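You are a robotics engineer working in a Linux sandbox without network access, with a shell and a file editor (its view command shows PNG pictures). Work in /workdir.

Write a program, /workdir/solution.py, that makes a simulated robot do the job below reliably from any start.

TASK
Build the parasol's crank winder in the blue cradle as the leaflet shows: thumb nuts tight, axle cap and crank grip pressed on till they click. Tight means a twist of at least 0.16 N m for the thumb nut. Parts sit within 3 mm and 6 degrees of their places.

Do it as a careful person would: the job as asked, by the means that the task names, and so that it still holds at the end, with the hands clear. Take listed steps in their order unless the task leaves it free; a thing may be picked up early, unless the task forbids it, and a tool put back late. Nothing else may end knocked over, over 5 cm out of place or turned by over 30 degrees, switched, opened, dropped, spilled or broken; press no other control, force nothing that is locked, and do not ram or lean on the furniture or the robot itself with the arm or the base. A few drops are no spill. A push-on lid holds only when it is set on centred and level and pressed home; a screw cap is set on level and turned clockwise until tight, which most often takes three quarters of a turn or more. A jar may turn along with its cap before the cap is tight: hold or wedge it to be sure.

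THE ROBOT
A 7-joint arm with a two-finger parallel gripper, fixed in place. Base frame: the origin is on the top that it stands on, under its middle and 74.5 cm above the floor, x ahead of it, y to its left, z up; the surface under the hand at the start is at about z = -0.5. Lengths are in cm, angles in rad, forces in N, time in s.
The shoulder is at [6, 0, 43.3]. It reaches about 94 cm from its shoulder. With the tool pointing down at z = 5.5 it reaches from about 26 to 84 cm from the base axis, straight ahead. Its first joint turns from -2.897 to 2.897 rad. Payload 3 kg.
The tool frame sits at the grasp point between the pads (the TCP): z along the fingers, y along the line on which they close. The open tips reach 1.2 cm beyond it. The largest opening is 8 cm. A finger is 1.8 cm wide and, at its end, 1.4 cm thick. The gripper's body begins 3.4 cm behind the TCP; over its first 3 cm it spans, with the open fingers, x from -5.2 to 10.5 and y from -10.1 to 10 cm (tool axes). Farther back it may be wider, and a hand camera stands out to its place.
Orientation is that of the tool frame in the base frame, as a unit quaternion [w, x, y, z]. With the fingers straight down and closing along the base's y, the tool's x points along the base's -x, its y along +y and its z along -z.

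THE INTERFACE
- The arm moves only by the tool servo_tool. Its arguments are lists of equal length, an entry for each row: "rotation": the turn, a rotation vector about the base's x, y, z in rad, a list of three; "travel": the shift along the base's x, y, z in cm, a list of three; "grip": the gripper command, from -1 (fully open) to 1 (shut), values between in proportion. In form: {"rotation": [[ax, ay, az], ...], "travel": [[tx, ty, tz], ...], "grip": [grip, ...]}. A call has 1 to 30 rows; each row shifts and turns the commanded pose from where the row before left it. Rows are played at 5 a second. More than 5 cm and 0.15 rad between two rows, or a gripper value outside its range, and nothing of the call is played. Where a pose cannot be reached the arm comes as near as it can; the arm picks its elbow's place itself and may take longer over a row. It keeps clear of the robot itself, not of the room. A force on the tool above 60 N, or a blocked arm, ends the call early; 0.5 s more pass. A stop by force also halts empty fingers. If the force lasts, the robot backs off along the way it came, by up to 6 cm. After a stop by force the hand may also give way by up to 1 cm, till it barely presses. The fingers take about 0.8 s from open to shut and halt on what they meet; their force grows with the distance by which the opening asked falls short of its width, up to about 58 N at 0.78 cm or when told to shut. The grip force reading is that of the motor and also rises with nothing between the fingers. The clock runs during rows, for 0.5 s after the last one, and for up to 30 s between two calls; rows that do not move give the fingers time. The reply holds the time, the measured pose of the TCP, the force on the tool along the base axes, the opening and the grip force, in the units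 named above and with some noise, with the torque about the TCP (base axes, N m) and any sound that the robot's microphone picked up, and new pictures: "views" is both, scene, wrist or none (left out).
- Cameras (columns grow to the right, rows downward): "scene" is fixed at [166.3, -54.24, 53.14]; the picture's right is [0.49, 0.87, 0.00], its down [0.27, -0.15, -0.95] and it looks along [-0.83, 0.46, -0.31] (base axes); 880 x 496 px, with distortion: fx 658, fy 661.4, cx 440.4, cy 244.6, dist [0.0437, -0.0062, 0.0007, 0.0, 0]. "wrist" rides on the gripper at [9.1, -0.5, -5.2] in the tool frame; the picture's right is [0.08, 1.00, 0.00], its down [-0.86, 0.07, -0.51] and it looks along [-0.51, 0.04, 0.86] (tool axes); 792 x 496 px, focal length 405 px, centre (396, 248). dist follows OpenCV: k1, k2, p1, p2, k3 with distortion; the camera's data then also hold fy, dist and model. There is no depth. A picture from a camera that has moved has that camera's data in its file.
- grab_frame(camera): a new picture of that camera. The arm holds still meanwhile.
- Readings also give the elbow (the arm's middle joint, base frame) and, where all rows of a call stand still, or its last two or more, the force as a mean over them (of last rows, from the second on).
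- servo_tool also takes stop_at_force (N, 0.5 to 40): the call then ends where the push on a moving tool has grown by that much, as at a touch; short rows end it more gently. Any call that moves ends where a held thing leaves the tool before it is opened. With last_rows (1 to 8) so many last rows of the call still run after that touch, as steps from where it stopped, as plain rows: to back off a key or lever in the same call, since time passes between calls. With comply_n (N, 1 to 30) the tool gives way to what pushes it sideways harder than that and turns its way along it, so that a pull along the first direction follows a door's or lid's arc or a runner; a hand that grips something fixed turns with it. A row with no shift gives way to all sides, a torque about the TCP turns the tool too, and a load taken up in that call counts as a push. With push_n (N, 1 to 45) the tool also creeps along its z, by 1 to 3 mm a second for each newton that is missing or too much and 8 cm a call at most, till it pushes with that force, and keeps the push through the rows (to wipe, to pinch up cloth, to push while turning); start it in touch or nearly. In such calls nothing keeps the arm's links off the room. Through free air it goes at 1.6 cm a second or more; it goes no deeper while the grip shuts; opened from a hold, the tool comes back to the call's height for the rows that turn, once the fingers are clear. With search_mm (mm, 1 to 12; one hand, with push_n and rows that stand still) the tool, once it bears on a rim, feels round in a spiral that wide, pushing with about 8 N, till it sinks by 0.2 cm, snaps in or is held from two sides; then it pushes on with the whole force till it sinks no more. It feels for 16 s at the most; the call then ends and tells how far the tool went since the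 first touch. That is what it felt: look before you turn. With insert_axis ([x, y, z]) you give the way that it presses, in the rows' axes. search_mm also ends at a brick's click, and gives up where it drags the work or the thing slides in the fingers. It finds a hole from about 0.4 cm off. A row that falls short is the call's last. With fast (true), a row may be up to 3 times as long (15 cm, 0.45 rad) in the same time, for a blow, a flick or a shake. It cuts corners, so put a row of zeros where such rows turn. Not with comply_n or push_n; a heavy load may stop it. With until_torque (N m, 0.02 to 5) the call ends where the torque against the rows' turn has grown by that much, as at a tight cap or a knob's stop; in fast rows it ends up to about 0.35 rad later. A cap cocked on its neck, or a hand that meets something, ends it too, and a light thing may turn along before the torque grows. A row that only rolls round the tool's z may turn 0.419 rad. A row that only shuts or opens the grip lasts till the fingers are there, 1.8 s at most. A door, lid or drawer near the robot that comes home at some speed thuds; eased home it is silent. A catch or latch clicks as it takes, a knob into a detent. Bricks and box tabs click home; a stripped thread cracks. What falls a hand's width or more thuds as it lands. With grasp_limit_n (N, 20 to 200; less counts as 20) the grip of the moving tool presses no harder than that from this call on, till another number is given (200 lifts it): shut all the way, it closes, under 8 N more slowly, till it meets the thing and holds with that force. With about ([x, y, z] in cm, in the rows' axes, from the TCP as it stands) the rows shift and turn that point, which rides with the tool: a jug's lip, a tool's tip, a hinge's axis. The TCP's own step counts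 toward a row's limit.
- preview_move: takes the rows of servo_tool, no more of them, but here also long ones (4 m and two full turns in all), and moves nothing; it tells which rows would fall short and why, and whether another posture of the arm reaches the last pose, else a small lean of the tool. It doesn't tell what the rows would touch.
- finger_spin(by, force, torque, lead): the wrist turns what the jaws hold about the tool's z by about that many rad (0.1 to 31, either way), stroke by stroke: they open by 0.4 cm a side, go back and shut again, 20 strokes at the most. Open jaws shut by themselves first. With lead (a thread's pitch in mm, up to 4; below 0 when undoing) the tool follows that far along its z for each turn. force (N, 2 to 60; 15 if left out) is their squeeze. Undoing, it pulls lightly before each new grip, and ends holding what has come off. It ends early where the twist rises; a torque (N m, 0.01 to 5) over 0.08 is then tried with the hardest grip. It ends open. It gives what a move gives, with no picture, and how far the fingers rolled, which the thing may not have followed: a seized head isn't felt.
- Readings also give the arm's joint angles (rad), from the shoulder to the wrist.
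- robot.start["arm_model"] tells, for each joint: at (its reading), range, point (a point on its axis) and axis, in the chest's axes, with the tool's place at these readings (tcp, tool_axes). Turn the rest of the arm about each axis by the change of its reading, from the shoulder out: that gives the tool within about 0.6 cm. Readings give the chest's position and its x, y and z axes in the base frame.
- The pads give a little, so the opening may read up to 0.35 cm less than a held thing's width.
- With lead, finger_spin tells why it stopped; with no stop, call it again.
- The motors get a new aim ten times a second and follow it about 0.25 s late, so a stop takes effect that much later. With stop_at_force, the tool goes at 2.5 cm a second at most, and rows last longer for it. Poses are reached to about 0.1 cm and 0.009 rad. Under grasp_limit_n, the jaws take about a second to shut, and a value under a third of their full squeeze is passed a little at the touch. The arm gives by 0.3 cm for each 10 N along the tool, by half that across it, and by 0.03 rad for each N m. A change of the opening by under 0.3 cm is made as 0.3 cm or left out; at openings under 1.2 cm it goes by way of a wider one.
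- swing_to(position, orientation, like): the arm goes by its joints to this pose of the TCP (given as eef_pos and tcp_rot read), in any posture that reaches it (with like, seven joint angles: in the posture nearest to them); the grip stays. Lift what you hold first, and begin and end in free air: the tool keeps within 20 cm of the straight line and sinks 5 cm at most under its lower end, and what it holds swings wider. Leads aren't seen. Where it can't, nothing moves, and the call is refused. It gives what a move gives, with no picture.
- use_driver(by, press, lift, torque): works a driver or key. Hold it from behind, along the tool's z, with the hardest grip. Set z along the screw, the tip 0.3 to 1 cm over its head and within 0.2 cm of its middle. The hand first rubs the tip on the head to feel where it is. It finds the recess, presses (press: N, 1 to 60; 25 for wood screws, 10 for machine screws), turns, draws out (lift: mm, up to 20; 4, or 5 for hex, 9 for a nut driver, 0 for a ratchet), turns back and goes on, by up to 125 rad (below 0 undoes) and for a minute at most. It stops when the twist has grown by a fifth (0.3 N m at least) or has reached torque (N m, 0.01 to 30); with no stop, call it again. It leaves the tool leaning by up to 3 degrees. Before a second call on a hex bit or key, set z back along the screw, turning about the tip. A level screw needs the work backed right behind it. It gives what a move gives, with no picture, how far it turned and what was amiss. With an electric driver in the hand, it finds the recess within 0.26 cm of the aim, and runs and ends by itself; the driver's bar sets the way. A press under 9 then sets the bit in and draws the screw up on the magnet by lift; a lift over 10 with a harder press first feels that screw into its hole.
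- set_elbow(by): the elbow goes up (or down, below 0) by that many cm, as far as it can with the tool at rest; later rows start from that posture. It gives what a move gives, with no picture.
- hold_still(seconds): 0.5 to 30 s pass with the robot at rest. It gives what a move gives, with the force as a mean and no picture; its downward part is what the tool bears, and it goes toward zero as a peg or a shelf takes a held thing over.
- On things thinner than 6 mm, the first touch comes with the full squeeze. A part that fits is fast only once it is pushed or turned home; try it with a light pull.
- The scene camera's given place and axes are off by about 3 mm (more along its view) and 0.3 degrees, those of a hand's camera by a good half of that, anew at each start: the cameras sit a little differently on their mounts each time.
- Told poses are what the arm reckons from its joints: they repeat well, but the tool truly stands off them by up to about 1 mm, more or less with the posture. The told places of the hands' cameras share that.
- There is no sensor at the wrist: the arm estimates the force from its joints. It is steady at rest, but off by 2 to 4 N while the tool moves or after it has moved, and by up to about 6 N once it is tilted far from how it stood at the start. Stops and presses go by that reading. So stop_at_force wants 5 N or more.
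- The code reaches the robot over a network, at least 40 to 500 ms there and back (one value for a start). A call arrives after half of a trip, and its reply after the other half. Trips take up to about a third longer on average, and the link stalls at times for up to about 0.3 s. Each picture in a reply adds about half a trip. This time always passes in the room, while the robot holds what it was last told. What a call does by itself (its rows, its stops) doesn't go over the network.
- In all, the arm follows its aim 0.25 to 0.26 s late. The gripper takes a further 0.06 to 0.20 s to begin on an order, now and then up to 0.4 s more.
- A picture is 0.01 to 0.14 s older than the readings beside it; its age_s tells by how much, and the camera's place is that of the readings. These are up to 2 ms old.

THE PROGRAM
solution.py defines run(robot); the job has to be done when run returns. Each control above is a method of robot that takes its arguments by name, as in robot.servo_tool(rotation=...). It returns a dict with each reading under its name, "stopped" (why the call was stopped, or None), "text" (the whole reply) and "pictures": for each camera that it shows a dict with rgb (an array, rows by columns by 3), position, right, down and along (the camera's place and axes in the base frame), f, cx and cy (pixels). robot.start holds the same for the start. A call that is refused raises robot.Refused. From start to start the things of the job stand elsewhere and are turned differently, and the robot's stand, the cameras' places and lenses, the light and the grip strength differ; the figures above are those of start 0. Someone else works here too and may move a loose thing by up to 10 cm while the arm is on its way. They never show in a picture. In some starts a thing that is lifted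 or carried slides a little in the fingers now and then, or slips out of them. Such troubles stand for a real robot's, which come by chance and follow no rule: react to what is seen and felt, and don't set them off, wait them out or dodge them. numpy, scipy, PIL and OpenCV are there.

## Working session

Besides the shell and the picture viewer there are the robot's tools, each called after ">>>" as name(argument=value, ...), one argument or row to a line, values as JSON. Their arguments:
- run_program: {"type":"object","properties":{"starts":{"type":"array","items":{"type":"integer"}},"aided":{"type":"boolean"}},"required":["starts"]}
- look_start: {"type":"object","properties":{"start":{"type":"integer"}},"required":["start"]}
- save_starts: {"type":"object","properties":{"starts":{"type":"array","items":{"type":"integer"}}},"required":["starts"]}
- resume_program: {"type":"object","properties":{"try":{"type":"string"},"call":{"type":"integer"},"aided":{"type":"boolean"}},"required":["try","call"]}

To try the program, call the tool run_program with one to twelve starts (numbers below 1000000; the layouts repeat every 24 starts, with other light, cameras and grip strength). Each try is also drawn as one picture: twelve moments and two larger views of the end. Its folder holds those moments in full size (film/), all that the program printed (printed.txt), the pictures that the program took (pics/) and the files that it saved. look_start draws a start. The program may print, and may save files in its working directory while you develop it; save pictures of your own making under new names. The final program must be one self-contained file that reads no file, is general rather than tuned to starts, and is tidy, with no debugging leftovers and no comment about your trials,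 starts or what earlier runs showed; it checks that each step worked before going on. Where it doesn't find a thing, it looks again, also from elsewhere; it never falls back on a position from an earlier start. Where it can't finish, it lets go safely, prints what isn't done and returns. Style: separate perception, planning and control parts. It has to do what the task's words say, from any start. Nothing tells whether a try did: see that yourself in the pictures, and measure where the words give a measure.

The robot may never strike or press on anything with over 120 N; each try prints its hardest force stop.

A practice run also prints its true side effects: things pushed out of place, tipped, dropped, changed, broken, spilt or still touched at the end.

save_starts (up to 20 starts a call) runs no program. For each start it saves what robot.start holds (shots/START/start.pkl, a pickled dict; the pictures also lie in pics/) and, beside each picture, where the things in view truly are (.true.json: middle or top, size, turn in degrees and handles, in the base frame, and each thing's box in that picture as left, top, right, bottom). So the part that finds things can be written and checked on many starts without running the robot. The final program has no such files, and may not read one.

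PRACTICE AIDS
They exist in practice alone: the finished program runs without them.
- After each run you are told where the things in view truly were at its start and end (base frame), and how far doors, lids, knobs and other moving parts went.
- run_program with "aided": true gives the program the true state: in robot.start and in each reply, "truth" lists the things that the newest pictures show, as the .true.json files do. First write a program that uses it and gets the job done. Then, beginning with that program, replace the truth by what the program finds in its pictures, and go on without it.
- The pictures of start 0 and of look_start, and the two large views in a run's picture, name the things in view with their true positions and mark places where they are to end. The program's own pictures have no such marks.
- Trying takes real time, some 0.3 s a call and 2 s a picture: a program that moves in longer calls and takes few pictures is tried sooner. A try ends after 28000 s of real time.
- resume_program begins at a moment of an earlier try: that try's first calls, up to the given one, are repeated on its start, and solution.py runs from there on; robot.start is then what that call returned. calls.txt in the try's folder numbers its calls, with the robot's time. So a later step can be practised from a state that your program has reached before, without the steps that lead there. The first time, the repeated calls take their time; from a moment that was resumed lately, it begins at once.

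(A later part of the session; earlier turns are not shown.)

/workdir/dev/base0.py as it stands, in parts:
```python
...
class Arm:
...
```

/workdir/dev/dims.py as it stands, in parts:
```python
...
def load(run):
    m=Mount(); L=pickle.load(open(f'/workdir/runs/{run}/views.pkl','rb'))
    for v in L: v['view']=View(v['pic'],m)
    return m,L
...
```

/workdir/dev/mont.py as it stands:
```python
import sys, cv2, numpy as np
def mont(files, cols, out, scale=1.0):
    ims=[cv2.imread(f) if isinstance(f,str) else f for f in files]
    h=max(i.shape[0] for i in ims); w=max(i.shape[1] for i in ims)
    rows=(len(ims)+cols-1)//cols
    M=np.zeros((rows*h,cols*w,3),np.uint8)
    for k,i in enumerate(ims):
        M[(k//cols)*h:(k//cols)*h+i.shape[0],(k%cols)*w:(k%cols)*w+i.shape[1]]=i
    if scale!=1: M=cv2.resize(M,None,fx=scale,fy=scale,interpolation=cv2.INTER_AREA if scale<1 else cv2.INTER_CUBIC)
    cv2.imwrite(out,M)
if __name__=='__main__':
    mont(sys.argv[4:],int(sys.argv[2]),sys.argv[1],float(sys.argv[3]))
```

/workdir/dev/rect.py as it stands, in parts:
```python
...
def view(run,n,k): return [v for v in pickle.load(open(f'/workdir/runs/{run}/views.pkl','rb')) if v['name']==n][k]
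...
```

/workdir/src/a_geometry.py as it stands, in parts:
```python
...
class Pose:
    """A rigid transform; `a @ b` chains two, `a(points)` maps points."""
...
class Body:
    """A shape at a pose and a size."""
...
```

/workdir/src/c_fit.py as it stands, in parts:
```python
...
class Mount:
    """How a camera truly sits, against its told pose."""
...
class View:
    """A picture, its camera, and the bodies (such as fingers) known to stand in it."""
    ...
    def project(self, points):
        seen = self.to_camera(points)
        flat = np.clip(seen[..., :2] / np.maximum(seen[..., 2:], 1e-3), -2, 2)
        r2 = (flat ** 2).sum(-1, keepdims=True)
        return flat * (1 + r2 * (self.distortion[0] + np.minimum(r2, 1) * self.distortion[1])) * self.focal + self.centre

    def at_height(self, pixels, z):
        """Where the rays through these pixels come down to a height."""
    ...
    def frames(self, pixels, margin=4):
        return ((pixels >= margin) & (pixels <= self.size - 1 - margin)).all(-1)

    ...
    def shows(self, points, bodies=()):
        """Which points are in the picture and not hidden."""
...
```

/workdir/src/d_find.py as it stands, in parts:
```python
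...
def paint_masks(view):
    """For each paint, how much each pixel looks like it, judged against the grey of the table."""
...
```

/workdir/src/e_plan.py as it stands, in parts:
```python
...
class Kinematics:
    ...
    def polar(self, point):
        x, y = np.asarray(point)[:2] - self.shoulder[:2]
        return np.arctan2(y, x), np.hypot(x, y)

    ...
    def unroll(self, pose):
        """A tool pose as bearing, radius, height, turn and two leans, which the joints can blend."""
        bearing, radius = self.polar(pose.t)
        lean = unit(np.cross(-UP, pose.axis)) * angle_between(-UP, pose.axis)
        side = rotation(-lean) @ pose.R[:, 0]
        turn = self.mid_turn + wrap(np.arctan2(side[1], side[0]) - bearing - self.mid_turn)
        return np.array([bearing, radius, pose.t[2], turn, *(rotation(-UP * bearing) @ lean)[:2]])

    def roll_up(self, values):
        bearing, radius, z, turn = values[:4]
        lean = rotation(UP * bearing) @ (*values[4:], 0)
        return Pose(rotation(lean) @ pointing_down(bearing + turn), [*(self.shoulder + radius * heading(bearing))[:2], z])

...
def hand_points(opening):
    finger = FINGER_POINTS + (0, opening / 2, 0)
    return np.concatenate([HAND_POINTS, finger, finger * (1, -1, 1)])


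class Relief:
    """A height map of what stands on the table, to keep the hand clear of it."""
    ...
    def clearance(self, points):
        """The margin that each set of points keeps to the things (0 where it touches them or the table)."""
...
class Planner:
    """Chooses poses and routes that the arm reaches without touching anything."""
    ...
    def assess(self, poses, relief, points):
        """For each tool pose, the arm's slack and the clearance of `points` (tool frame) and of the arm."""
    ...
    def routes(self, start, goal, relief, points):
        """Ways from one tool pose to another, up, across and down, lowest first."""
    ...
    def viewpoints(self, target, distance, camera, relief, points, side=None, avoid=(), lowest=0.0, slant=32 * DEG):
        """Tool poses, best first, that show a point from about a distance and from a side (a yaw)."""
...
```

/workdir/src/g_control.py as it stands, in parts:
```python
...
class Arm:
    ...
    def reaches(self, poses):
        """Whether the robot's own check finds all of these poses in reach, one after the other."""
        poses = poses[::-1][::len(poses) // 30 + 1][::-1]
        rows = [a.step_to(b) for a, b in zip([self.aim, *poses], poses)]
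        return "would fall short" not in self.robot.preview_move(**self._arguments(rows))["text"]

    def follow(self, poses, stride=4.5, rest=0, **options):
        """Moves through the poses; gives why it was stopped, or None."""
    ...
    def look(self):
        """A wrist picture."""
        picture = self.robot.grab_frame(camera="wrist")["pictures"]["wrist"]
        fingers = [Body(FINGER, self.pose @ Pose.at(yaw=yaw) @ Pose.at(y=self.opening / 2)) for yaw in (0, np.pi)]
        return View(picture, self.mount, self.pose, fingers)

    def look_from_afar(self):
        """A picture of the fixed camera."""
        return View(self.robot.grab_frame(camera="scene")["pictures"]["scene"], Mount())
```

```bash
cd /workdir && cat src/e_plan.py src/g_control.py dev/build.py dev/rec.py dev/lib.py
```

```text
# ======================================================================================
# Planning: reach, clearance and routes
# ======================================================================================


class Trouble(Exception):
    """A step did not work out."""


def pointing_down(yaw):
    """The tool's axes with the fingers down and the camera on the side given by `yaw`."""
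    return np.c_[heading(yaw), np.cross(-UP, heading(yaw)), -UP]


class Kinematics:
    """The arm's reach, with its elbow up."""

    def __init__(self, start):
        model = start["arm_model"]
        points = np.array(model["point"])
        self.shoulder = points[0] + start["chest position"]
        self.upper, self.fore, self.offset = (np.linalg.norm(points[b] - points[a]) for a, b in ((1, 3), (3, 4), (5, 6)))
        self.hand = np.linalg.norm(model["tcp"] - points[6])
        self.crook = angle_between(points[4] - points[3], model["axis"][4])
        self.range = np.array(model["range"])
        self.mid_turn = np.pi - self.range[6].mean()

    def polar(self, point):
        x, y = np.asarray(point)[:2] - self.shoulder[:2]
        return np.arctan2(y, x), np.hypot(x, y)

    def solve(self, poses):
        """For each tool pose: its slack to the nearest limit (1 is ample, below 0 out of reach), wrist and elbow."""
        axes, tcp = np.array([p.R for p in poses]), np.array([p.t for p in poses])
        along = axes[:, :, 2]
        flange = tcp - self.hand * along - self.shoulder
        hinge = unit(np.cross(UP, flange))
        for _ in range(4):
            out = unit(np.cross(along, hinge))
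            wrist = flange - self.offset * out
            radial, span = unit(wrist * (1, 1, 0)), np.linalg.norm(wrist, axis=1)
            lateral = np.cross(UP, radial)
            opening = (self.upper ** 2 + span ** 2 - self.fore ** 2) / (2 * self.upper * span)
            pitch = np.arccos(wrist[:, 2] / span) - np.arccos(np.clip(opening, -1, 1))
            elbow = self.upper * (radial * np.sin(pitch)[:, None] + UP * np.cos(pitch)[:, None])
            dip = np.arctan2(((wrist - elbow) * radial).sum(1), (wrist - elbow)[:, 2]) + self.crook
            forearm = radial * np.sin(dip)[:, None] + UP * np.cos(dip)[:, None]
            hinge = np.cross(forearm, along)
            hinge = unit(hinge * np.sign((hinge * lateral).sum(1))[:, None] + 0.02 * lateral)
        twist = np.arccos(np.clip((hinge * lateral).sum(1), -1, 1))
        bend = np.arctan2((np.cross(forearm, along) * hinge).sum(1), (forearm * along).sum(1))
        roll = np.arctan2((axes[:, :, 1] * out).sum(1), -(axes[:, :, 0] * out).sum(1))
        slack = np.min([
            (self.upper + self.fore - 0.15 - span) / 3,
            (span - 23) / 3,
            (bend - self.range[5, 0] - 0.05) / 0.3,
            (1.35 - twist) / 0.3,
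            (np.ptp(self.range[6]) / 2 - 0.1 - np.abs(wrap(roll - self.range[6].mean()))) / 0.4,
            (self.range[0, 1] - 0.1 - np.abs(np.arctan2(wrist[:, 1], wrist[:, 0]))) / 0.3], axis=0)
        return np.minimum(slack, 1), wrist + self.shoulder, elbow + self.shoulder

    def unroll(self, pose):
        """A tool pose as bearing, radius, height, turn and two leans, which the joints can blend."""
        bearing, radius = self.polar(pose.t)
        lean = unit(np.cross(-UP, pose.axis)) * angle_between(-UP, pose.axis)
        side = rotation(-lean) @ pose.R[:, 0]
        turn = self.mid_turn + wrap(np.arctan2(side[1], side[0]) - bearing - self.mid_turn)
        return np.array([bearing, radius, pose.t[2], turn, *(rotation(-UP * bearing) @ lean)[:2]])

    def roll_up(self, values):
        bearing, radius, z, turn = values[:4]
        lean = rotation(UP * bearing) @ (*values[4:], 0)
        return Pose(rotation(lean) @ pointing_down(bearing + turn), [*(self.shoulder + radius * heading(bearing))[:2], z])

    def blend(self, stops):
        """Closely spaced poses along the stops (as given by unroll)."""
        poses = []
        for a, b in zip(stops, stops[1:]):
            bearing, radius, z, turn = np.abs(b - a)[:4]
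            travel = np.linalg.norm([bearing * max(a[1], b[1]), radius, z])
            count = int(max(travel / 3, (bearing + turn + np.linalg.norm((b - a)[4:])) / 0.13)) + 1
            poses += [self.roll_up(a + (b - a) * k / count) for k in range(1, count + 1)]
        return poses


def skin(x0, x1, y0, y1, z0, z1, step):
    """Points all over a box's faces."""
    marks = [np.linspace(a, b, int(np.ceil((b - a) / step)) + 1) for a, b in ((x0, x1), (y0, y1), (z0, z1))]
    grid = np.stack(np.meshgrid(*marks, indexing="ij"), -1)
    outer = np.ones(grid.shape[:3], bool)
    outer[1:-1, 1:-1, :-1] = False
    return grid[outer]


HAND_POINTS = np.concatenate([
    skin(-2.1, 2.1, -10.1, 10.1, -4.0, -3.4, 0.6), skin(-2.8, 2.8, -10.2, 10.2, -10.5, -6.0, 1.5),
    skin(-5.2, -3.0, -1.9, 1.9, -8.0, -4.4, 0.7), skin(2.5, 7.5, -1.0, 1.0, -7.0, -6.5, 0.7),
    skin(6.6, 11.4, -2.2, 2.2, -8.0, -4.4, 0.8), [(*xy, z) for xy in ring(5.0, 16) for z in (-12, -16, -21, -27)],
    [(*xy, -11.5) for xy in ring(8.5, 24)]])
FINGER_POINTS = np.concatenate([
    skin(-0.5, 0.5, 0, 1.4, 1.0, 1.17, 0.35), skin(-0.88, 0.88, 0, 1.45, -0.6, 0.85, 0.4),
    skin(-1.0, 1.0, 1.2, 2.1, -1.6, -1.5, 0.45), skin(-1.1, 1.1, 1.3, 2.7, -3.4, -2.5, 0.5)])


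def hand_points(opening):
    finger = FINGER_POINTS + (0, opening / 2, 0)
    return np.concatenate([HAND_POINTS, finger, finger * (1, -1, 1)])


class Relief:
    """A height map of what stands on the table, to keep the hand clear of it."""

    CELL = 0.125
    CORNER = np.array([-70.0, -112.0])
    SIZE = (1440, 1792)
    MARGINS = (0.125, 0.25, 0.5, 1.0, 2.0)
    PLATFORM = Shape(prism(rectangle(-21, 15.6, -14, 21.5), 0, 10.5))
    WALL = Shape(prism(rectangle(-150, 150, 21, 150), 0, 200))

    def __init__(self, table, bodies):
        self.table = table
        heights = np.zeros(self.SIZE, np.int16)
        walls = [Body(self.WALL, b.pose, b.scale) for b in bodies if b.shape is LEAFLET]
        slabs = [body(solid.rings[k:k + 2]).reshape(-1, 3)
                 for body in [*bodies, *walls, Body(self.PLATFORM, Pose())]
                 for solid in body.shape.solids if not solid.hole for k in range(len(solid.rings) - 1)]
        for slab in sorted(slabs, key=lambda s: s[:, 2].max()):
            corners = np.round(((slab[:, :2] - self.CORNER) / self.CELL - 0.5) * 8).astype(np.int32)
            cv2.fillConvexPoly(heights, cv2.convexHull(corners[:, ::-1].copy()),
                               int(100 * (slab[:, 2].max() - table)), shift=3)
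        self.layers = []
        for margin in self.MARGINS:
            disc = cv2.getStructuringElement(cv2.MORPH_ELLIPSE, (2 * round(margin / self.CELL) + 1,) * 2)
            self.layers.append(cv2.dilate(heights, disc))

    def clearance(self, points):
        """The margin that each set of points keeps to the things (0 where it touches them or the table)."""
        cells = np.clip(((points[..., :2] - self.CORNER) / self.CELL).astype(int), 0, np.array(self.SIZE) - 1)
        cells, above = cells[..., 0] * self.SIZE[1] + cells[..., 1], 100 * (points[..., 2] - self.table)
        kept = np.zeros(points.shape[:-2])
        for margin, layer in zip(self.MARGINS, self.layers):
            ground = layer.take(cells)
            kept[(above > np.where(ground > 0, ground + 100 * (margin - self.MARGINS[0]), 5)).all(-1)] = margin
        return kept


class Planner:
    """Chooses poses and routes that the arm reaches without touching anything."""

    def __init__(self, start):
        self.kinematics = Kinematics(start)

    def assess(self, poses, relief, points):
        """For each tool pose, the arm's slack and the clearance of `points` (tool frame) and of the arm."""
        slack, wrist, elbow = self.kinematics.solve(poses)
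        clearance = np.zeros(len(poses))
        girth = np.r_[np.c_[ring(6.0, 8), np.zeros(8)], np.c_[ring(4.5, 8), np.full(8, -4.5)], [-6.0 * UP]]
        for k in np.flatnonzero(slack >= 0):
            forearm = wrist[k] + np.array([0, 0.2, 0.4])[:, None, None] * (elbow[k] - wrist[k]) + girth
            clearance[k] = relief.clearance(np.r_[poses[k](points), forearm.reshape(-1, 3)])
        return slack, clearance

    def routes(self, start, goal, relief, points):
        """Ways from one tool pose to another, up, across and down, lowest first."""
        a, b = self.kinematics.unroll(start), self.kinematics.unroll(goal)
        at_ends = [min(relief.clearance(pose(points)), 0.25) for pose in (start, goal)]
        if flat_distance(start.t, goal.t) < 15:
            direct = self.kinematics.blend([a, b])
            if self.assess(direct, relief, points)[1].min() >= 1:
                yield direct
        for rise, tucked in itertools.product((0, 3, 6, 10, 15, 21, 28, 36), (False, True)):
            over_a, over_b = a.copy(), b.copy()
            for over in (over_a, over_b):
                over[2] = max(min(a[2], b[2]) + rise, over[2])
                if tucked:
                    over[1], over[4:] = np.clip(over[1], 34, 68), 0
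            legs = [self.kinematics.blend(stops) for stops in ([a, over_a], [over_a, over_b], [over_b, b])]
            needs = (at_ends[0], 2, at_ends[1])
            checks = (self.assess(leg, relief, points) for leg in legs)
            if all(slack.min() >= -0.05 and clearance[slack >= 0].min(initial=2) >= need
                   for (slack, clearance), need in zip(checks, needs)):
                yield [pose for leg in legs for pose in leg]

    def viewpoints(self, target, distance, camera, relief, points, side=None, avoid=(), lowest=0.0, slant=32 * DEG):
        """Tool poses, best first, that show a point from about a distance and from a side (a yaw)."""
        bearing = self.kinematics.polar(target)[0]
        poses, costs = [], []
        for turn, lean, off_axis, stretch in itertools.product(
                np.arange(70, 381, 15) * DEG, np.array([0, 15, 30, -15]) * DEG,
                np.array([12, 22, 32, 42]) * DEG, (1, 1.2, 1.5, 1.9, 2.5)):
            axes = rotation(-heading(bearing + np.pi / 2) * lean) @ pointing_down(bearing + turn)
            sight = axes @ (-np.sin(off_axis), 0, np.cos(off_axis))
            pose = Pose(axes, target - sight * distance * stretch - axes @ camera.t)
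            if pose.t[2] < relief.table + lowest:
                continue
            cost = 3 * abs(lean) + 2 * abs(angle_between(sight, -UP) - slant) + 3 * np.log(stretch)
            cost += 0 if side is None else 0.5 * abs(wrap(bearing + turn - side))
            cost += sum(4 * max(0, 40 * DEG - angle_between(sight, target - eye)) for eye in avoid)
            poses.append(pose), costs.append(cost)
        for k in np.argsort(costs):
            slack, clearance = self.assess([poses[k]], relief, points)
            if slack[0] > 0.25 and clearance[0] >= 2:
                yield poses[k]
# ======================================================================================
# Control
# ======================================================================================

FULL_OPENING = 8.0


class Arm:
    """Drives the tool through poses and keeps its latest readings."""

    def __init__(self, robot):
        self.robot = robot
        self.mount = Mount()
        self._read(robot.start)
        self.aim = self.pose
        self.width = self.opening
        self.camera = self.pose.inv @ self.look().told

    def _read(self, reply):
        self.reply = reply
        w, x, y, z = reply["tcp_rot"]
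        self.pose = Pose(Rotation.from_quat([x, y, z, w]).as_matrix(), reply["eef_pos"])
        self.opening = reply["opening"]
        self.force = np.array(reply.get("mean force", reply["contact_force"]), float)
        return reply

    def _rows(self, poses, stride=4.5):
        """Rows of shifts and turns that lead the commanded pose through these poses."""
        rows = []
        for a, b in zip([self.aim, *poses], poses):
            shift, turn = a.step_to(b)
            count = int(max(np.linalg.norm(shift) / stride, np.linalg.norm(turn) / 0.145)) + 1
            rows += [(shift / count, turn / count)] * count
        return rows

    def _arguments(self, rows):
        return dict(travel=[shift.tolist() for shift, _ in rows], rotation=[turn.tolist() for _, turn in rows],
                    grip=[float(np.clip(1 - 2 * self.width / FULL_OPENING, -1, 1))] * len(rows))

    def reaches(self, poses):
        """Whether the robot's own check finds all of these poses in reach, one after the other."""
        poses = poses[::-1][::len(poses) // 30 + 1][::-1]
        rows = [a.step_to(b) for a, b in zip([self.aim, *poses], poses)]
        return "would fall short" not in self.robot.preview_move(**self._arguments(rows))["text"]

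    def follow(self, poses, stride=4.5, rest=0, **options):
        """Moves through the poses; gives why it was stopped, or None."""
        rows = self._rows(poses, stride) + [(np.zeros(3), np.zeros(3))] * rest
        for first in range(0, len(rows), 30):
            stopped = self._read(self.robot.servo_tool(**self._arguments(rows[first:first + 30]), **options))["stopped"]
            if stopped:
                self.aim = self.pose
                return stopped
        self.aim = poses[-1]
        return None

    def settle(self, pose, within=0.03, tries=4):
        """Nudges the tool until its measured pose is the one asked."""
        for _ in range(tries):
            shift, turn = self.pose.step_to(pose)
            if np.linalg.norm(shift * (1, 1, 0.5)) < within and np.linalg.norm(turn) < 0.006:
                break
            self.follow([self.aim.shifted(0.8 * shift).turned(0.8 * turn)])
        self.aim = pose

    def set_width(self, width, force=200):
        self.width = min(width, FULL_OPENING)
        self.follow([self.aim], grasp_limit_n=force)
        return self.opening

    def look(self):
        """A wrist picture."""
        picture = self.robot.grab_frame(camera="wrist")["pictures"]["wrist"]
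        fingers = [Body(FINGER, self.pose @ Pose.at(yaw=yaw) @ Pose.at(y=self.opening / 2)) for yaw in (0, np.pi)]
        return View(picture, self.mount, self.pose, fingers)

    def look_from_afar(self):
        """A picture of the fixed camera."""
        return View(self.robot.grab_frame(camera="scene")["pictures"]["scene"], Mount())
import glob,sys
parts=[open(f).read().rstrip('\n') for f in sorted(glob.glob('/workdir/src/*.py'))]
s='\n\n\n'.join(parts)+'\n'
for f in sys.argv[1:]: s+='\n\n'+open(f'/workdir/dev/{f}.py').read()
compile(s,'solution.py','exec')
open('/workdir/solution.py','w').write(s)
# ---- development recorder ----
import pickle as _pk, time as _tm, sys as _sys, traceback as _tb
class _Rec:
    def __init__(s,robot):
        s._r=robot; s.start=robot.start; s.Refused=robot.Refused; s.calls=[('start',{},s._strip(robot.start))]; s.f=open('calls_log.txt','w'); s.truth=robot.start.get('truth'); s.n=0; s.np=0
    def _strip(s,r):
        r=dict(r); r['pictures']={k:{**p,'rgb':cv2.imencode('.png',p['rgb'],[cv2.IMWRITE_PNG_COMPRESSION,1])[1]} for k,p in (r.get('pictures') or {}).items()}; return r
    def __getattr__(s,name):
        fn=getattr(s._r,name)
        def call(**kw):
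            r=fn(**kw); s.calls.append((name,kw,s._strip(r))); s.truth=r.get('truth') or s.truth
            if name=='grab_frame': s.np+=1
            if 'eef_pos' in r:
                s.n+=1
                opt={k:v for k,v in kw.items() if k not in('travel','rotation','grip')}
                extra=[l for l in r['text'].split('\n') if l.split(':')[0] not in ('time','eef_pos','tcp_rot','contact_force','mean force','wrist_torque','opening','gripper_force','joint angles','elbow','chest position','chest axes',"joints allow a turn about the tool's z of")]
                print(s.n,name[:6],r['time'],np.sum(kw['travel'],0).round(2).tolist() if 'travel' in kw else '',opt or '','->',r['eef_pos'],'F',r.get('mean force',r['contact_force']),'Tz',r['wrist_torque'][2],'op',r['opening'],r['gripper_force'],*extra,file=s.f,flush=True)
            elif name=='preview_move' and 'short' in r['text']: print('  preview',r['text'],file=s.f,flush=True)
            elif name=='grab_frame': print('  pic',s.np,kw['camera'],file=s.f,flush=True)
            return r
        return call
_run=run
def run(robot):
    global REC
    REC=_Rec(robot); keep=_sys.stdout; _sys.stdout=open('log.txt','w',buffering=1); t0=_tm.time(); c0=_tm.process_time()
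    np.set_printoptions(suppress=True,precision=3,linewidth=200)
    try: _run(REC)
    except BaseException: _tb.print_exc(file=_sys.stdout)
    print('real %.0f cpu %.0f pics %d'%(_tm.time()-t0,_tm.process_time()-c0,REC.np))
    _sys.stdout=keep
    _pk.dump(REC.calls,open('calls.pkl','wb'))
    print(''.join(open('log.txt').readlines()[-2:])[-250:])
import glob as _g, sys, pickle, json, time
for _f in sorted(_g.glob('/workdir/src/*.py')):
    exec(compile(open(_f).read(),_f,'exec'))
sys.path.insert(0,'/workdir/dev')
from mont import mont
np.set_printoptions(suppress=True,precision=3,linewidth=200)
def overlay(view,bodies,size=400,others=(),zoom=1.15,centre=None,half=None,flip=True,dots=True):
    b=bodies[0]; c=view.project(b.middle if centre is None else centre); h=half or max(20,b.radius/view.pixel_size(b.middle)*zoom)
    k=size/(2*h); M=np.array([[k,0,size/2-k*c[0]],[0,k,size/2-k*c[1]]])
    im=cv2.warpAffine(view.rgb[...,::-1],M,(size,size),flags=cv2.INTER_CUBIC); im=(255*(im/255.)**0.7).astype(np.uint8)
    for b in bodies if dots else []:
        ct=Contour(b,view,[o for o in [*bodies,*others] if o is not b],spacing=max(1.5,5/k))
        if len(ct)==0: continue
        off,w=ct.match(3,0.6)
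        for p,ww in zip(ct.pixels@M[:,:2].T+M[:,2],w):
            cv2.circle(im,tuple(np.round(p*16).astype(int)),12,(0,255,255) if ww>0.4 else (255,0,255),-1,cv2.LINE_AA,4)
    return np.ascontiguousarray(im[::-1,::-1]) if flip else im
def label(im,t): cv2.putText(im,t,(3,14),0,0.45,(255,255,255),1,cv2.LINE_AA); return im
def shot(s):
    d=pickle.load(open(f'/workdir/shots/{s}/start.pkl','rb'))
    t=json.load(open(f'/workdir/shots/{s}/pics/000_scene.true.json'))['things']; return d,t
```

```bash
cd /workdir && cat dev/params.py dev/dims.py dev/d3.py dev/d4.py dev/mont.py; python3 -c "
import pickle
L=pickle.load(open('dev/layouts.pkl','rb'))
for t in L[0]: print(t)
"; ls runs runs/010_start3 view
```

```text
from lib import *
def bore(r,mouth,top,depth=None,at=(0,0),z0=0):
    depth=mouth-r if depth is None else depth
    return lathe([(r,z0),(r,top-depth),(mouth,top)],at=at,hole=True)
def pin(r,z0,z1,ch,at): return lathe([(r,z0),(r,z1-ch),(r-ch,z1)],at=at)
def bush(R=1.25,r=0.87,z=0.7,h=1.4,b=0.62,m=0.75,ch=0.1):
    return Shape(lathe([(r-ch,0),(r,ch),(r,z),(R,z),(R,h)]),bore(b,m,h),folds=0)
def nut(R=1.07,h=1.3,b=0.3,m=0.43,ch=0.08):
    return Shape(lathe([(R,0.05),(R,h-ch),(R-ch,h)]),bore(b,m,h),folds=0)
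def cap(R=1.0,h=1.5,z=1.2,r=0.7):
    return Shape(lathe([(R,0),(R,z),(r,h)]),folds=0)
def spool(R=2.0,h=1.6,t=0.2,r=1.85,af=1.12):
    return Shape(lathe([(R,0),(R,t),(r,t),(r,h-t),(R,h-t),(R,h)]),hexagon([(af,0),(af,h)],hole=True),folds=6)
def ratchet(R=1.75,r=1.45,z=0.7,h=1.3,hub=1.1,af=1.12,a0=0.0,a1=0.0):
    o=[p for k in range(12) for p in (R*heading(k*30*DEG+a0)[:2],r*heading(k*30*DEG+a1)[:2])]
    return Shape(prism(o,0,z),lathe([(hub,z),(hub,h)]),hexagon([(af,0),(af,h)],hole=True),folds=6)
def arc(r,a0,a1,at=(0,0),n=36):
    a=np.linspace(a0,a1,n); return np.c_[np.cos(a),np.sin(a)]*r+at
def pawl(R=0.75,h=1.1,b=0.31,m=0.45,w=0.3,L=2.0,tip=1.9,tw=0.1,rw=0.4,th=0.6):
    a=np.arcsin(w/R)
    o=np.r_[arc(R,-np.pi/2+a,1.5*np.pi-a),[(-w,-L),(w,-L)]]
    return Shape(prism(o,0,h),prism([(-tip,tw),(-tip,-tw),(-0.6,-rw),(-0.3,0),(-0.6,rw)],0,th),bore(b,m,h))
def grip(r0=0.8,r1=0.9,z1=0.1,r2=1.0,z2=1.9,R=1.2,z3=2.6,z4=3.1,r5=0.8,h=3.5,b=0.38,m=0.5):
    return Shape(lathe([(r0,0),(r1,z1),(r2,z2),(R,z3),(R,z4),(r5,h)]),lathe([(m,0),(b,m-b),(b,1.9)],hole=True),folds=0)
def crank(R=1.3,h=1.0,af=1.12,w=0.8,w2=0.7,e=5.1,px=5.1,pr=0.35,top=2.8,ch=0.1):
    a=np.arcsin(w/R)
    o=np.r_[arc(R,a,2*np.pi-a),arc(w2,-np.pi/2,np.pi/2,(e,0),12)]
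    return Shape(prism(o,0,h),pin(pr,h,top,ch,(px,0)),hexagon([(af,0),(af,h)],hole=True))
def axle(af=1.04,z=7.1,ch=0.1,af2=0.86,r=0.4,h=8.2,ch2=0.1):
    return Shape(hexagon([(af,0),(af,z-ch),(af2,z)]),pin(r,z,h,ch2,(0,0)),folds=6)
def block(a=3.0,b=2.5,h=2.6,r=0.68):
    return Shape(prism(rectangle(-a,a,-b,b),0,h),lathe([(r,0.4),(r,h)],hole=True),folds=2)
def case(a=6.8,b=2.8,h=1.2,t=0.3,fl=0.4,bx=-0.6,bR=1.35,bh=1.2,br=0.92,bm=1.05,px=5.6,pr=0.55,ph=5.0,sr=0.28,sh=6.5,x0=2.1,x1=4.1,y0=-1.0,y1=2.0,kh=3.5,qx=3.1,qy=1.0,qr=0.28,qh=4.4,gx=0.62,gy=-0.5,gr=0.18,gh=4.0):
    w=1e-3
    wall=[(-a,-b),(a,-b),(a,b),(-a,b),(-a,-b+w),(-a+t,-b+t+w),(-a+t,b-t),(a-t,b-t),(a-t,-b+t),(-a+t,-b+t)]
    return Shape(prism(rectangle(-a,a,-b,b),0,h),prism(rectangle(-a+t,a-t,-b+t,b-t),fl,h,hole=True),
        lathe([(bR,fl),(bR,bh)],at=(bx,0)),bore(br,bm,bh,at=(bx,0),z0=fl),
        *[lathe([(pr,fl),(pr,ph)],at=(x,0)) for x in (-px,px)],*[pin(sr,ph,sh,0.08,(x,0)) for x in (-px,px)],
        prism(rectangle(x0,x1,y0,y1),fl,kh),pin(qr,kh,qh,0.08,(qx,qy)),*[lathe([(gr,kh),(gr,gh)],at=(qx+s*gx,gy)) for s in (-1,1)])
def hood(a=6.8,b=2.8,h=4.1,bx=-0.6,bR=1.35,bh=4.9,br=0.92,bm=1.05,px=5.6,pr=0.39,x0=1.5,x1=2.85,x2=4.1,w0=0.28,w1=0.9):
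    return Shape(prism(rectangle(-a,a,-b,b),0,h),lathe([(bR,h),(bR,bh)],at=(bx,0)),bore(br,bm,bh,at=(bx,0)),
        *[lathe([(pr,0),(pr,h)],at=(x,0),hole=True) for x in (-px,px)],
        prism([(x0,-w0),(x1,-w0),(x1,-w1),(x2,0),(x1,w1),(x1,w0),(x0,w0)],h-0.5,h+0.01))
def cradle(a=9.5,b=5.5,h=0.6,sx=4.8,sl=0.9,i=0.05,o=0.85,top=1.5,ch=0.3,cz=0.4,el=1.4,bx=8.6,by=4.6,br=0.38):
    S=[prism(rectangle(-a,a,-b,b),0,h)]
    for s in (1,-1):
        for x in (-sx,sx):
            S.append(Solid([(s*rectangle(x-sl,x+sl,2.8+i+c,2.8+o),z) for c,z in ((0,h),(0,top-cz),(ch,top))]))
        S.append(Solid([(s*rectangle(6.8+i+c,6.8+o,-el,el),z) for c,z in ((0,h),(0,top-cz),(ch,top))]))
        S+=[lathe([(br,h),(br,h+0.1)],at=(s*bx,y)) for y in (-by,by)]
    return Shape(*S,folds=2)
def finger(w=0.88,z0=-0.53,tip=1.22,rr=0.5,y0=0.0,y1=0.93,y2=1.45,w2=0.88,zs=-0.56,s0=0.85,s1=1.6,t0=2.1,t1=2.85,ws=0.9,wt=1.05):
    def rounded(w,ya,yb,z0):
        return Solid([(rectangle(-w,w,ya,yb),z0)]+[(rectangle(-x,x,ya,yb),z) for a in np.array([0,20,40,60,80])*DEG for x,z in [(w-rr+rr*np.cos(a),tip-rr+rr*np.sin(a))]])
    return Shape(rounded(w,y0,y1,z0),rounded(w,y1,y2,z0),Solid([(rectangle(-wt,wt,t0,t1),-2.6),(rectangle(-ws,ws,s0,s1),z0)]))
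def toolpose(p,q): return Pose(Rotation.from_quat([*q[1:],q[0]]).as_matrix(),p)
from params import *
import inspect
def load(run):
    m=Mount(); L=pickle.load(open(f'/workdir/runs/{run}/views.pkl','rb'))
    for v in L: v['view']=View(v['pic'],m)
    return m,L
def truth_body(shape,t,z):
    R=rotation(UP*t['yaw']*DEG); p=np.array(t['centre'])-R@shape.middle; p[2]=z
    return Body(shape,Pose(R,p))
def refine(fn,body,views,fixed=(),others=(),fr=None,P=None,it=5):
    P={**{k:v.default for k,v in inspect.signature(fn).parameters.items()},**(P or {})}; keys=[k for k in P if k not in fixed]
    for i in range(it):
        tol=[2,1.5,1,0.7,0.7,0.6,0.6,0.6][i]
        f=Fit(body,views,leeway(height=0.1) if fr is None else fr,others,tolerances=(tol,tol)); body=f.body
        D=[(fn(**{**P,k:P[k]+1e-3}).edges-body.shape.edges)/1e-3 for k in keys]
        A=[];b=[];W=[]; n=len(keys); nv=len(f.matches)
        for j,(c,off,w) in enumerate(f.matches):
            pull=c.pull(body(c.points)); row=np.zeros((len(c),n+3+3*nv))
            for q,d in enumerate(D):
                dp=d[c.edge,0]*(1-c.share[:,None])+d[c.edge,1]*c.share[:,None]
                row[:,q]=((dp@body.pose.R.T)*pull).sum(1)*body.scale
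            row[:,n:n+3]=pull; row[:,n+3+3*j:n+6+3*j]=pull
            A.append(row);b.append(off);W.append(w)
        A=np.concatenate(A);b=np.concatenate(b);W=np.concatenate(W)
        H=(A.T*W)@A+np.diag(np.r_[np.full(n+3,0.1),np.full(3*nv,0.008)]**-2.)
        x=np.linalg.solve(H,(A.T*W)@b)
        for q,k in enumerate(keys): P[k]+=x[q]
        body=Body(fn(**P),body.pose.shifted(x[n:n+3]),body.scale)
    print(fn.__name__,'sup %.2f'%f.support,body.pose.t,'yaw %.1f'%(body.pose.yaw/DEG),', '.join(f'{k}={P[k]:.3f}' for k in keys))
    return body,P
from dims import *
m,L=load('010_start23'); m.error=Pose(*pickle.load(open(f'/workdir/runs/010_start23/mount.pkl','rb')))
def toolpose(p,q): return Pose(Rotation.from_quat([*q[1:],q[0]]).as_matrix(),p)
def plane(view,T,o,ex,ey,ur,vr,ppc,step=0.5,g=0.5):
    U,V=np.meshgrid(np.arange(*ur,1/ppc),np.arange(*vr,1/ppc))
    P=T(np.array(o)+U[...,None]*ex+V[...,None]*ey)
    im=cv2.remap(view.rgb[...,::-1].copy(),view.project(P).astype(np.float32),None,cv2.INTER_CUBIC); im=(255*(im/255.)**g).astype(np.uint8)
    for x in np.arange(-40,40,step):
        for y in np.arange(-40,40,step):
            big=abs(x/step/2-round(x/step/2))<1e-6 and abs(y/step/2-round(y/step/2))<1e-6
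            cv2.circle(im,(int(round((x-ur[0])*ppc)),int(round((y-vr[0])*ppc))),3 if abs(x)+abs(y)<1e-6 else 1 if big else 0,(0,255,255),-1)
    return im
if __name__=='__main__':
    v=L[4]; T=toolpose(v['pos'],v['rot'])
    out=[plane(v['view'],T,(0.9,-4,0),Y_AXIS,UP,(-3,1),(-3,2),100),plane(v['view'],T,(0.9,4,0),Y_AXIS,UP,(-1,3),(-3,2),100),
      plane(v['view'],T,(0,-4,0),X_AXIS,UP,(-2,2),(-3,2),100),plane(L[2]['view'],toolpose(L[2]['pos'],L[2]['rot']),(0,-4,0),X_AXIS,UP,(-2,2),(-3,2),100)]
    for s,ex in ((3,X_AXIS),(14,X_AXIS),(6,Y_AXIS),(10,Y_AXIS)):
        d=pickle.load(open(f'/workdir/shots/{s}/start.pkl','rb'))
        out.append(plane(View(d['pictures']['scene'],Mount()),toolpose(d['eef_pos'],d['tcp_rot']),(0,0,0),ex,UP,(-16,16),(-36,4),12.5,step=2.5,g=0.8))
    mont(out,4,'/workdir/view/m1.png')
from dims import *
import os
S=sorted(int(s) for s in os.listdir('/workdir/shots'))[:120]
P={k:v.default for k,v in inspect.signature(finger).parameters.items()}; keys=[k for k in P if k not in('w2','zs','rr')]
data=[]
for s in S:
    d=pickle.load(open(f'/workdir/shots/{s}/start.pkl','rb')); pic=dict(d['pictures']['wrist']); pic['rgb']=pic['rgb'][260:]; pic['cy']-=260
    v=View(pic,Mount()); T=toolpose(d['eef_pos'],d['tcp_rot'])
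    data.append((v,[T@Pose.at(y=4),T@Pose.at(y=-4,yaw=np.pi)],T))
sh=finger(**P)
# coarse search
for v,poses,T in data:
    best=(-1,None); C=[Contour(Body(sh,p),v) for p in poses]; pts=np.concatenate([p(c.points) for p,c in zip(poses,C)]); n=np.concatenate([c.normals for c in C])
    layer=np.round(np.arctan2(n[:,1],n[:,0])/np.pi*12).astype(int)%12
    g=np.arange(-0.6,0.61,0.06); sft=np.array(list(itertools.product(g,g,g[::2])))
    q=v.to_camera(pts)[None]-sft[:,None]; px=np.round(q[...,:2]/q[...,2:]*v.focal+v.centre).astype(int); ok=v.frames(px,0); px=np.clip(px,0,v.size-1)
    sc=(v.edge_maps(2)[layer,px[...,1],px[...,0]]*ok).sum(1)/(ok.sum(1)+30)
    v.mount.error=Pose(t=sft[sc.argmax()]); v._edge_maps={}
prior=np.repeat([0.2,0.17*DEG],3)
for tol in (3,2,1.5,1,0.8,0.7,0.6,0.6):
    D=[(finger(**{**P,k:P[k]+1e-3}).edges-sh.edges)/1e-3 for k in keys]; n=len(keys)
    H=np.zeros((n+6*len(data),)*2); g=np.zeros(len(H)); sup=[]
    for j,(v,poses,T) in enumerate(data):
        idx=np.r_[np.arange(n),n+6*j+np.arange(6)]; ws=[]
        for p in poses:
            b=Body(sh,p); c=Contour(b,v)
            if len(c)<5: continue
            off,w=c.match(2*tol+2,tol); pts=b(c.points); pull=c.pull(pts); sp=pull@v.pose.R
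            A=np.c_[np.array([(((d[c.edge,0]*(1-c.share[:,None])+d[c.edge,1]*c.share[:,None])@p.R.T)*pull).sum(1) for d in D]).T,-sp,-np.cross(v.to_camera(pts),sp)]
            H[np.ix_(idx,idx)]+=(A.T*w)@A/4; g[idx]+=(A.T*w)@off/4; ws+=list(w)
        sup.append(np.mean(ws)); k=idx[n:]; H[k,k]+=prior**-2; g[k]-=np.r_[v.mount.error.t,rotation_vector(v.mount.error.R)]/prior**2
    H[np.arange(n),np.arange(n)]+=100
    x=np.linalg.solve(H,g)
    for q,k in enumerate(keys): P[k]+=x[q]
    for j,(v,_,_) in enumerate(data): v.mount.error=v.mount.error@Pose(rotation(x[n+6*j+3:n+6*j+6]),x[n+6*j:n+6*j+3])
    sh=finger(**P)
print(', '.join(f'{k}={P[k]:.3f}' for k in keys)); print(np.percentile(sup,[0,5,25,50,100]))
E=np.array([np.r_[T.R.T@v.told.R@v.mount.error.t,v.mount.error.t,rotation_vector(v.mount.error.R)/DEG] for v,_,T in data]); print(E.mean(0),E.std(0),np.abs(E).max(0)); print(E[3],E[23])
mont([overlay(v,[Body(sh,p[k%2])],265,zoom=0.6,centre=p[k%2]([0,0.8,0])) for k,(v,p,_) in enumerate(data[:12])],6,'/workdir/view/m1.png')
import sys, cv2, numpy as np
def mont(files, cols, out, scale=1.0):
    ims=[cv2.imread(f) if isinstance(f,str) else f for f in files]
    h=max(i.shape[0] for i in ims); w=max(i.shape[1] for i in ims)
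    rows=(len(ims)+cols-1)//cols
    M=np.zeros((rows*h,cols*w,3),np.uint8)
    for k,i in enumerate(ims):
        M[(k//cols)*h:(k//cols)*h+i.shape[0],(k%cols)*w:(k%cols)*w+i.shape[1]]=i
    if scale!=1: M=cv2.resize(M,None,fx=scale,fy=scale,interpolation=cv2.INTER_AREA if scale<1 else cv2.INTER_CUBIC)
    cv2.imwrite(out,M)
if __name__=='__main__':
    mont(sys.argv[4:],int(sys.argv[2]),sys.argv[1],float(sys.argv[3]))
{'name': 'green winder case', 'centre': [85.3, -0.9, 2.8], 'size': [13.6, 5.6, 6.5], 'yaw': -65.0, 'tilt': 0, 'foot_top_z': [-0.5, 6.0], 'box': [490, 346, 597, 462]}
{'name': 'brass bush', 'centre': [34.5, 18.6, 0.2], 'size': [2.5, 2.5, 1.4], 'yaw': 53.0, 'tilt': 0, 'foot_top_z': [-0.5, 0.9], 'box': [455, 252, 469, 263]}
{'name': 'hex axle', 'centre': [75.0, 16.3, 4.0], 'size': [1.0, 1.2, 8.2], 'yaw': -59.0, 'tilt': 0, 'foot_top_z': [-0.1, 8.1], 'box': [599, 286, 610, 332]}
{'name': 'cord spool', 'centre': [51.2, 1.6, 0.3], 'size': [4.0, 4.0, 1.6], 'yaw': 104.0, 'tilt': 0, 'foot_top_z': [-0.5, 1.1], 'box': [407, 295, 434, 316]}
{'name': 'ratchet wheel', 'centre': [39.9, 28.4, 0.1], 'size': [3.5, 3.5, 1.3], 'yaw': 32.0, 'tilt': 0, 'foot_top_z': [-0.5, 0.8], 'box': [513, 251, 533, 263]}
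{'name': 'red pawl', 'centre': [37.5, 9.7, 0.0], 'size': [2.7, 2.8, 1.1], 'yaw': 21.0, 'tilt': 0, 'foot_top_z': [-0.5, 0.6], 'box': [422, 267, 435, 278]}
{'name': 'green hood', 'centre': [58.5, 25.3, 1.9], 'size': [13.6, 5.6, 4.9], 'yaw': 148.0, 'tilt': 0, 'foot_top_z': [-0.5, 4.4], 'box': [553, 258, 601, 312]}
{'name': 'brass bush', 'centre': [31.0, 37.0, 0.2], 'size': [2.5, 2.5, 1.4], 'yaw': 158.0, 'tilt': 0, 'foot_top_z': [-0.5, 0.9], 'box': [525, 232, 539, 242]}
{'name': 'crank arm', 'centre': [63.5, -0.2, 0.9], 'size': [7.1, 2.6, 2.8], 'yaw': -163.0, 'tilt': 0, 'foot_top_z': [-0.5, 2.3], 'box': [430, 318, 474, 353]}
{'name': 'thumb nut', 'centre': [70.4, 0.4, 0.1], 'size': [2.2, 2.2, 1.3], 'yaw': -105.0, 'tilt': 0, 'foot_top_z': [-0.5, 0.8], 'box': [473, 351, 491, 367]}
{'name': 'thumb nut', 'centre': [85.8, 24.0, 0.1], 'size': [2.2, 2.2, 1.3], 'yaw': 89.0, 'tilt': 0, 'foot_top_z': [-0.5, 0.8], 'box': [699, 354, 719, 371]}
{'name': 'red axle cap', 'centre': [56.1, 0.4, 0.2], 'size': [2.0, 2.0, 1.5], 'yaw': -128.0, 'tilt': 0, 'foot_top_z': [-0.5, 1.0], 'box': [422, 312, 436, 326]}
{'name': 'crank grip', 'centre': [45.6, 17.3, 0.6], 'size': [2.4, 2.4, 3.5], 'yaw': -98.0, 'tilt': 83, 'foot_top_z': [-0.8, 2.0], 'box': [477, 265, 500, 282]}
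{'name': 'leaflet', 'centre': [60.9, 42.5, 12.1], 'size': [40.0, 18.4, 25.3], 'yaw': -2.0, 'tilt': 0, 'foot_top_z': [-0.5, 24.8], 'box': [550, 113, 816, 336]}
{'name': 'wooden axle block', 'centre': [75.0, 16.3, 0.8], 'size': [6.0, 5.0, 2.6], 'yaw': -28.0, 'tilt': 0, 'foot_top_z': [-0.5, 2.1], 'box': [579, 321, 629, 359]}
runs:
003_start0
010_start23
010_start3
011_start0

runs/010_start3:
calls.txt
film
film.png
mount.pkl
pics
printed.txt
solution.py
views.pkl

view:
L000.png
L001.png
L002.png
L003.png
L004.png
L005.png
L007.png
L008.png
L009.png
L011.png
L012.png
L013.png
Lb.png
m1.png
m2.png
m3.png
```

View /workdir/start0/pics/000_scene.png

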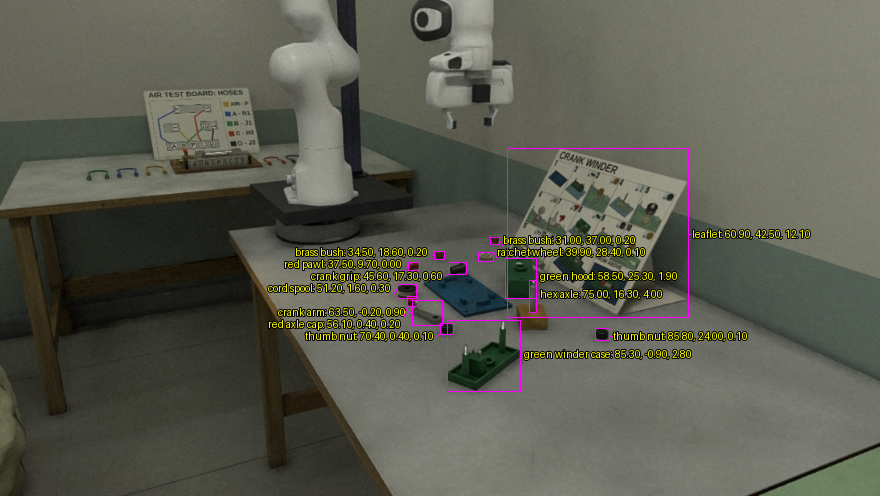

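```bash
cd /workdir && cat > dev/survey0.py <<'EOF'
def rough_cradle(view, kin):
    mask = paint_masks(view)["blue"]
    n, lab, stats, cen = cv2.connectedComponentsWithStats(mask)
    best = None
    for k in np.argsort(-stats[1:, 4]) + 1:
        ys, xs = np.nonzero(lab == k)
        p = view.at_height(np.c_[xs, ys], 0.3).mean(0)
        if 25 < kin.polar(p)[1] < 80:
            return p

def go(arm, planner, goal, relief, pts):
    for route in itertools.islice(planner.routes(arm.aim, goal, relief, pts), 4):
        if arm.reaches(route):
            s = arm.follow(route)
            if s: print('stopped', s)
            return True
    print('no route'); return False

def run(robot):
    arm = Arm(robot); planner = Planner(robot.start); kin = planner.kinematics
    c = rough_cradle(arm.look_from_afar(), kin); print('cradle', c)
    truth = {t['name']: t for t in robot.start['truth']}
    pts = hand_points(8)
    bearing, radius = kin.polar(c)
    relief = Relief(-0.5, [])
    for d in (-25, 25, 0):
        go(arm, planner, kin.roll_up(np.array([bearing + d * DEG * 0.5, 36, 42, np.pi + d * DEG, 0, 0])), relief, pts)
        arm.look()
        truth.update({t['name']: t for t in REC.truth})
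    t = truth['leaflet']; table = t['foot_top_z'][0]; s = t['size'][0] / 40
    lp = Pose.at(*t['centre'][:2], table, t['yaw'] * DEG) @ Pose.at(y=-9.2 * s)
    relief = Relief(table, [Body(LEAFLET, lp, s)])
    c[2] = table + 1
    eyes = []
    for k, side in enumerate((90, 180, 270, 360, 135, 225)):
        for pose in itertools.islice(planner.viewpoints(c, 22 if k < 4 else 30, arm.camera, relief, pts, side=bearing + side * DEG, lowest=13, slant=(35 if k < 4 else 15) * DEG), 3):
            if go(arm, planner, pose, relief, pts):
                arm.look(); print('calib', pose.t, kin.unroll(pose)); break
    # coverage
    grid = np.array([(x, y, table) for x in np.arange(-50, 51, 3.) + c[0] for y in np.arange(-50, 51, 3.) + c[1]])
    loc = lp.inv(grid); r = np.hypot(*(grid - kin.shoulder)[:, :2].T); cl = lp.inv(c)
    keep = (r < 89) & (loc[:, 1] < 10) & (loc[:, 1] > cl[1] - 32) & (relief.clearance((grid + 2 * UP)[:, None]) > 0)
    grid = grid[keep]
    probe = arm.look()
    cands = [kin.roll_up(np.array([bearing + b * DEG, r, table + 22, t * DEG, 0, 0])) for b in range(-60, 61, 10) for r in range(30, 75, 7) for t in (90, 135, 180, 225, 270, 360)]
    slack, clear = planner.assess(cands, relief, pts)
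    cands = [p for p, a, b in zip(cands, slack, clear) if a > 0.3 and b >= 2]
    cover = []
    for p in cands:
        g = (probe.tool @ p.inv)(grid); eye = (p @ arm.camera).t
        cover.append(probe.shows(g) & probe.frames(probe.project(g), 25) & (np.linalg.norm(grid - eye, axis=1) < 44))
    cover = np.array(cover); need = np.ones(len(grid)); chosen = []
    for i in range(12):
        gain = cover @ need; k = gain.argmax()
        print(i, gain[k], (need == 1).sum(), len(grid))
        if gain[k] < 4: break
        chosen.append(cands[k]); need[cover[k]] *= np.where(need[cover[k]] == 1, 0.25, 0)
    while chosen:
        here = kin.unroll(arm.aim)
        chosen.sort(key=lambda p: np.abs(kin.unroll(p) - here)[:4] @ (40, 1, 1, 25))
        if go(arm, planner, chosen.pop(0), relief, pts): arm.look()
EOF
python3 dev/build.py survey0 rec
```

```text
(no output)
```

>>> run_program(
  starts=[0],
  aided=true,
)

```text
start 0: the program ran to its end; ended at 79 s after 61 calls; force stops 0; side effects: none; picture: runs/012_start0/film.png
truly, at the start (base frame, cm): green winder case middle [85.3, -0.9, 2.8], turned -65.0 degrees; brass bush middle [34.5, 18.6, 0.2], turned 53.0 degrees; hex axle middle [75.0, 16.3, 4.0], turned -59.0 degrees; cord spool middle [51.2, 1.6, 0.3], turned 104.0 degrees; ratchet wheel middle [39.9, 28.4, 0.1], turned 32.0 degrees; red pawl middle [37.5, 9.7, 0.0], turned 21.0 degrees; green hood middle [58.5, 25.3, 1.9], turned 148.0 degrees; brass bush middle [31.0, 37.0, 0.2], turned 158.0 degrees; crank arm middle [63.5, -0.2, 0.9], turned -163.0 degrees; thumb nut middle [70.4, 0.4, 0.1], turned -105.0 degrees; thumb nut middle [85.8, 24.0, 0.1], turned 89.0 degrees; red axle cap middle [56.1, 0.4, 0.2], turned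 -128.0 degrees; crank grip middle [45.6, 17.3, 0.6], turned -98.0 degrees; leaflet middle [60.9, 42.5, 12.1], turned -2.0 degrees
truly, at the end (base frame, cm): green winder case middle [85.3, -0.9, 2.8], turned -65.0 degrees; brass bush middle [34.5, 18.6, 0.2], turned 53.0 degrees; hex axle middle [75.0, 16.3, 4.0], turned -59.0 degrees; cord spool middle [51.2, 1.6, 0.3], turned 104.0 degrees; ratchet wheel middle [39.9, 28.4, 0.1], turned 32.0 degrees; red pawl middle [37.5, 9.7, 0.0], turned 21.0 degrees; green hood middle [58.5, 25.3, 1.9], turned 148.0 degrees; brass bush middle [31.0, 37.0, 0.2], turned 158.0 degrees; crank arm middle [63.5, -0.2, 0.9], turned -163.0 degrees; thumb nut middle [70.4, 0.4, 0.1], turned -105.0 degrees; thumb nut middle [85.8, 24.0, 0.1], turned 89.0 degrees; red axle cap middle [56.1, 0.4, 0.2], turned -128.0 degrees; crank grip middle [45.6, 17.3, 0.6], turned -98.0 degrees
10 3.25 1 528
real 40 cpu 2 pics 22
```

```bash
cd /workdir && cat runs/012_start0/log.txt; cat >> dev/lib.py <<'EOF'
def calls(run):
    L=pickle.load(open(f'/workdir/runs/{run}/calls.pkl','rb'))
    return L
def views_of(run,mount=None,pick=None):
    """wrist views (and scene views) of a recorded run"""
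    mount=mount or Mount(); W=[]; S=[]; n=0
    for name,kw,r in calls(run):
        if 'eef_pos' in r:
            q=r['tcp_rot']; T=Pose(Rotation.from_quat([*q[1:],q[0]]).as_matrix(),r['eef_pos']); op=r['opening']
        if name!='grab_frame': continue
        n+=1
        if pick is not None and n not in pick: continue
        p=dict(r['pictures'][kw['camera']]); p['rgb']=cv2.imdecode(p['rgb'],1)
        if kw['camera']=='wrist':
            v=View(p,mount,T,[Body(FINGER,T@Pose.at(yaw=y)@Pose.at(y=op/2)) for y in (0,np.pi)]); W.append(v)
        else: v=View(p,Mount()); S.append(v)
        v.truth=r.get('truth'); v.n=n
    return W,S
EOF
python3 -c "
import sys; sys.path.insert(0,'dev')
from lib import *
W,S=views_of('012_start0')
mont([v.rgb[...,::-1] for v in W[1:]],4,'view/m1.png',0.45)
"
```

```text
cradle [57.317 12.737  0.3  ]
calib [57.285 15.392 13.927] [ 0.291 53.552 13.927  1.435  0.     0.   ]
calib [54.662 12.704 13.927] [ 0.255 50.3   13.927  3.042  0.     0.   ]
calib [57.35  10.081 13.927] [ 0.194 52.338 13.927  4.675  0.     0.   ]
calib [59.973 12.769 13.927] [ 0.232 55.47  13.927  6.207  0.     0.   ]
calib [59.798 11.399 24.614] [ 0.209 55.    24.614  2.303  0.     0.   ]
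calib [58.655 15.218 24.614] [ 0.281 54.816 24.614  3.802  0.     0.   ]
0 178.0 528 528
1 142.0 350 528
2 120.5 212 528
3 80.75 108 528
4 46.75 46 528
5 33.5 31 528
6 21.0 20 528
7 12.75 16 528
8 11.5 10 528
9 5.5 5 528
10 3.25 1 528
real 40 cpu 2 pics 22
```

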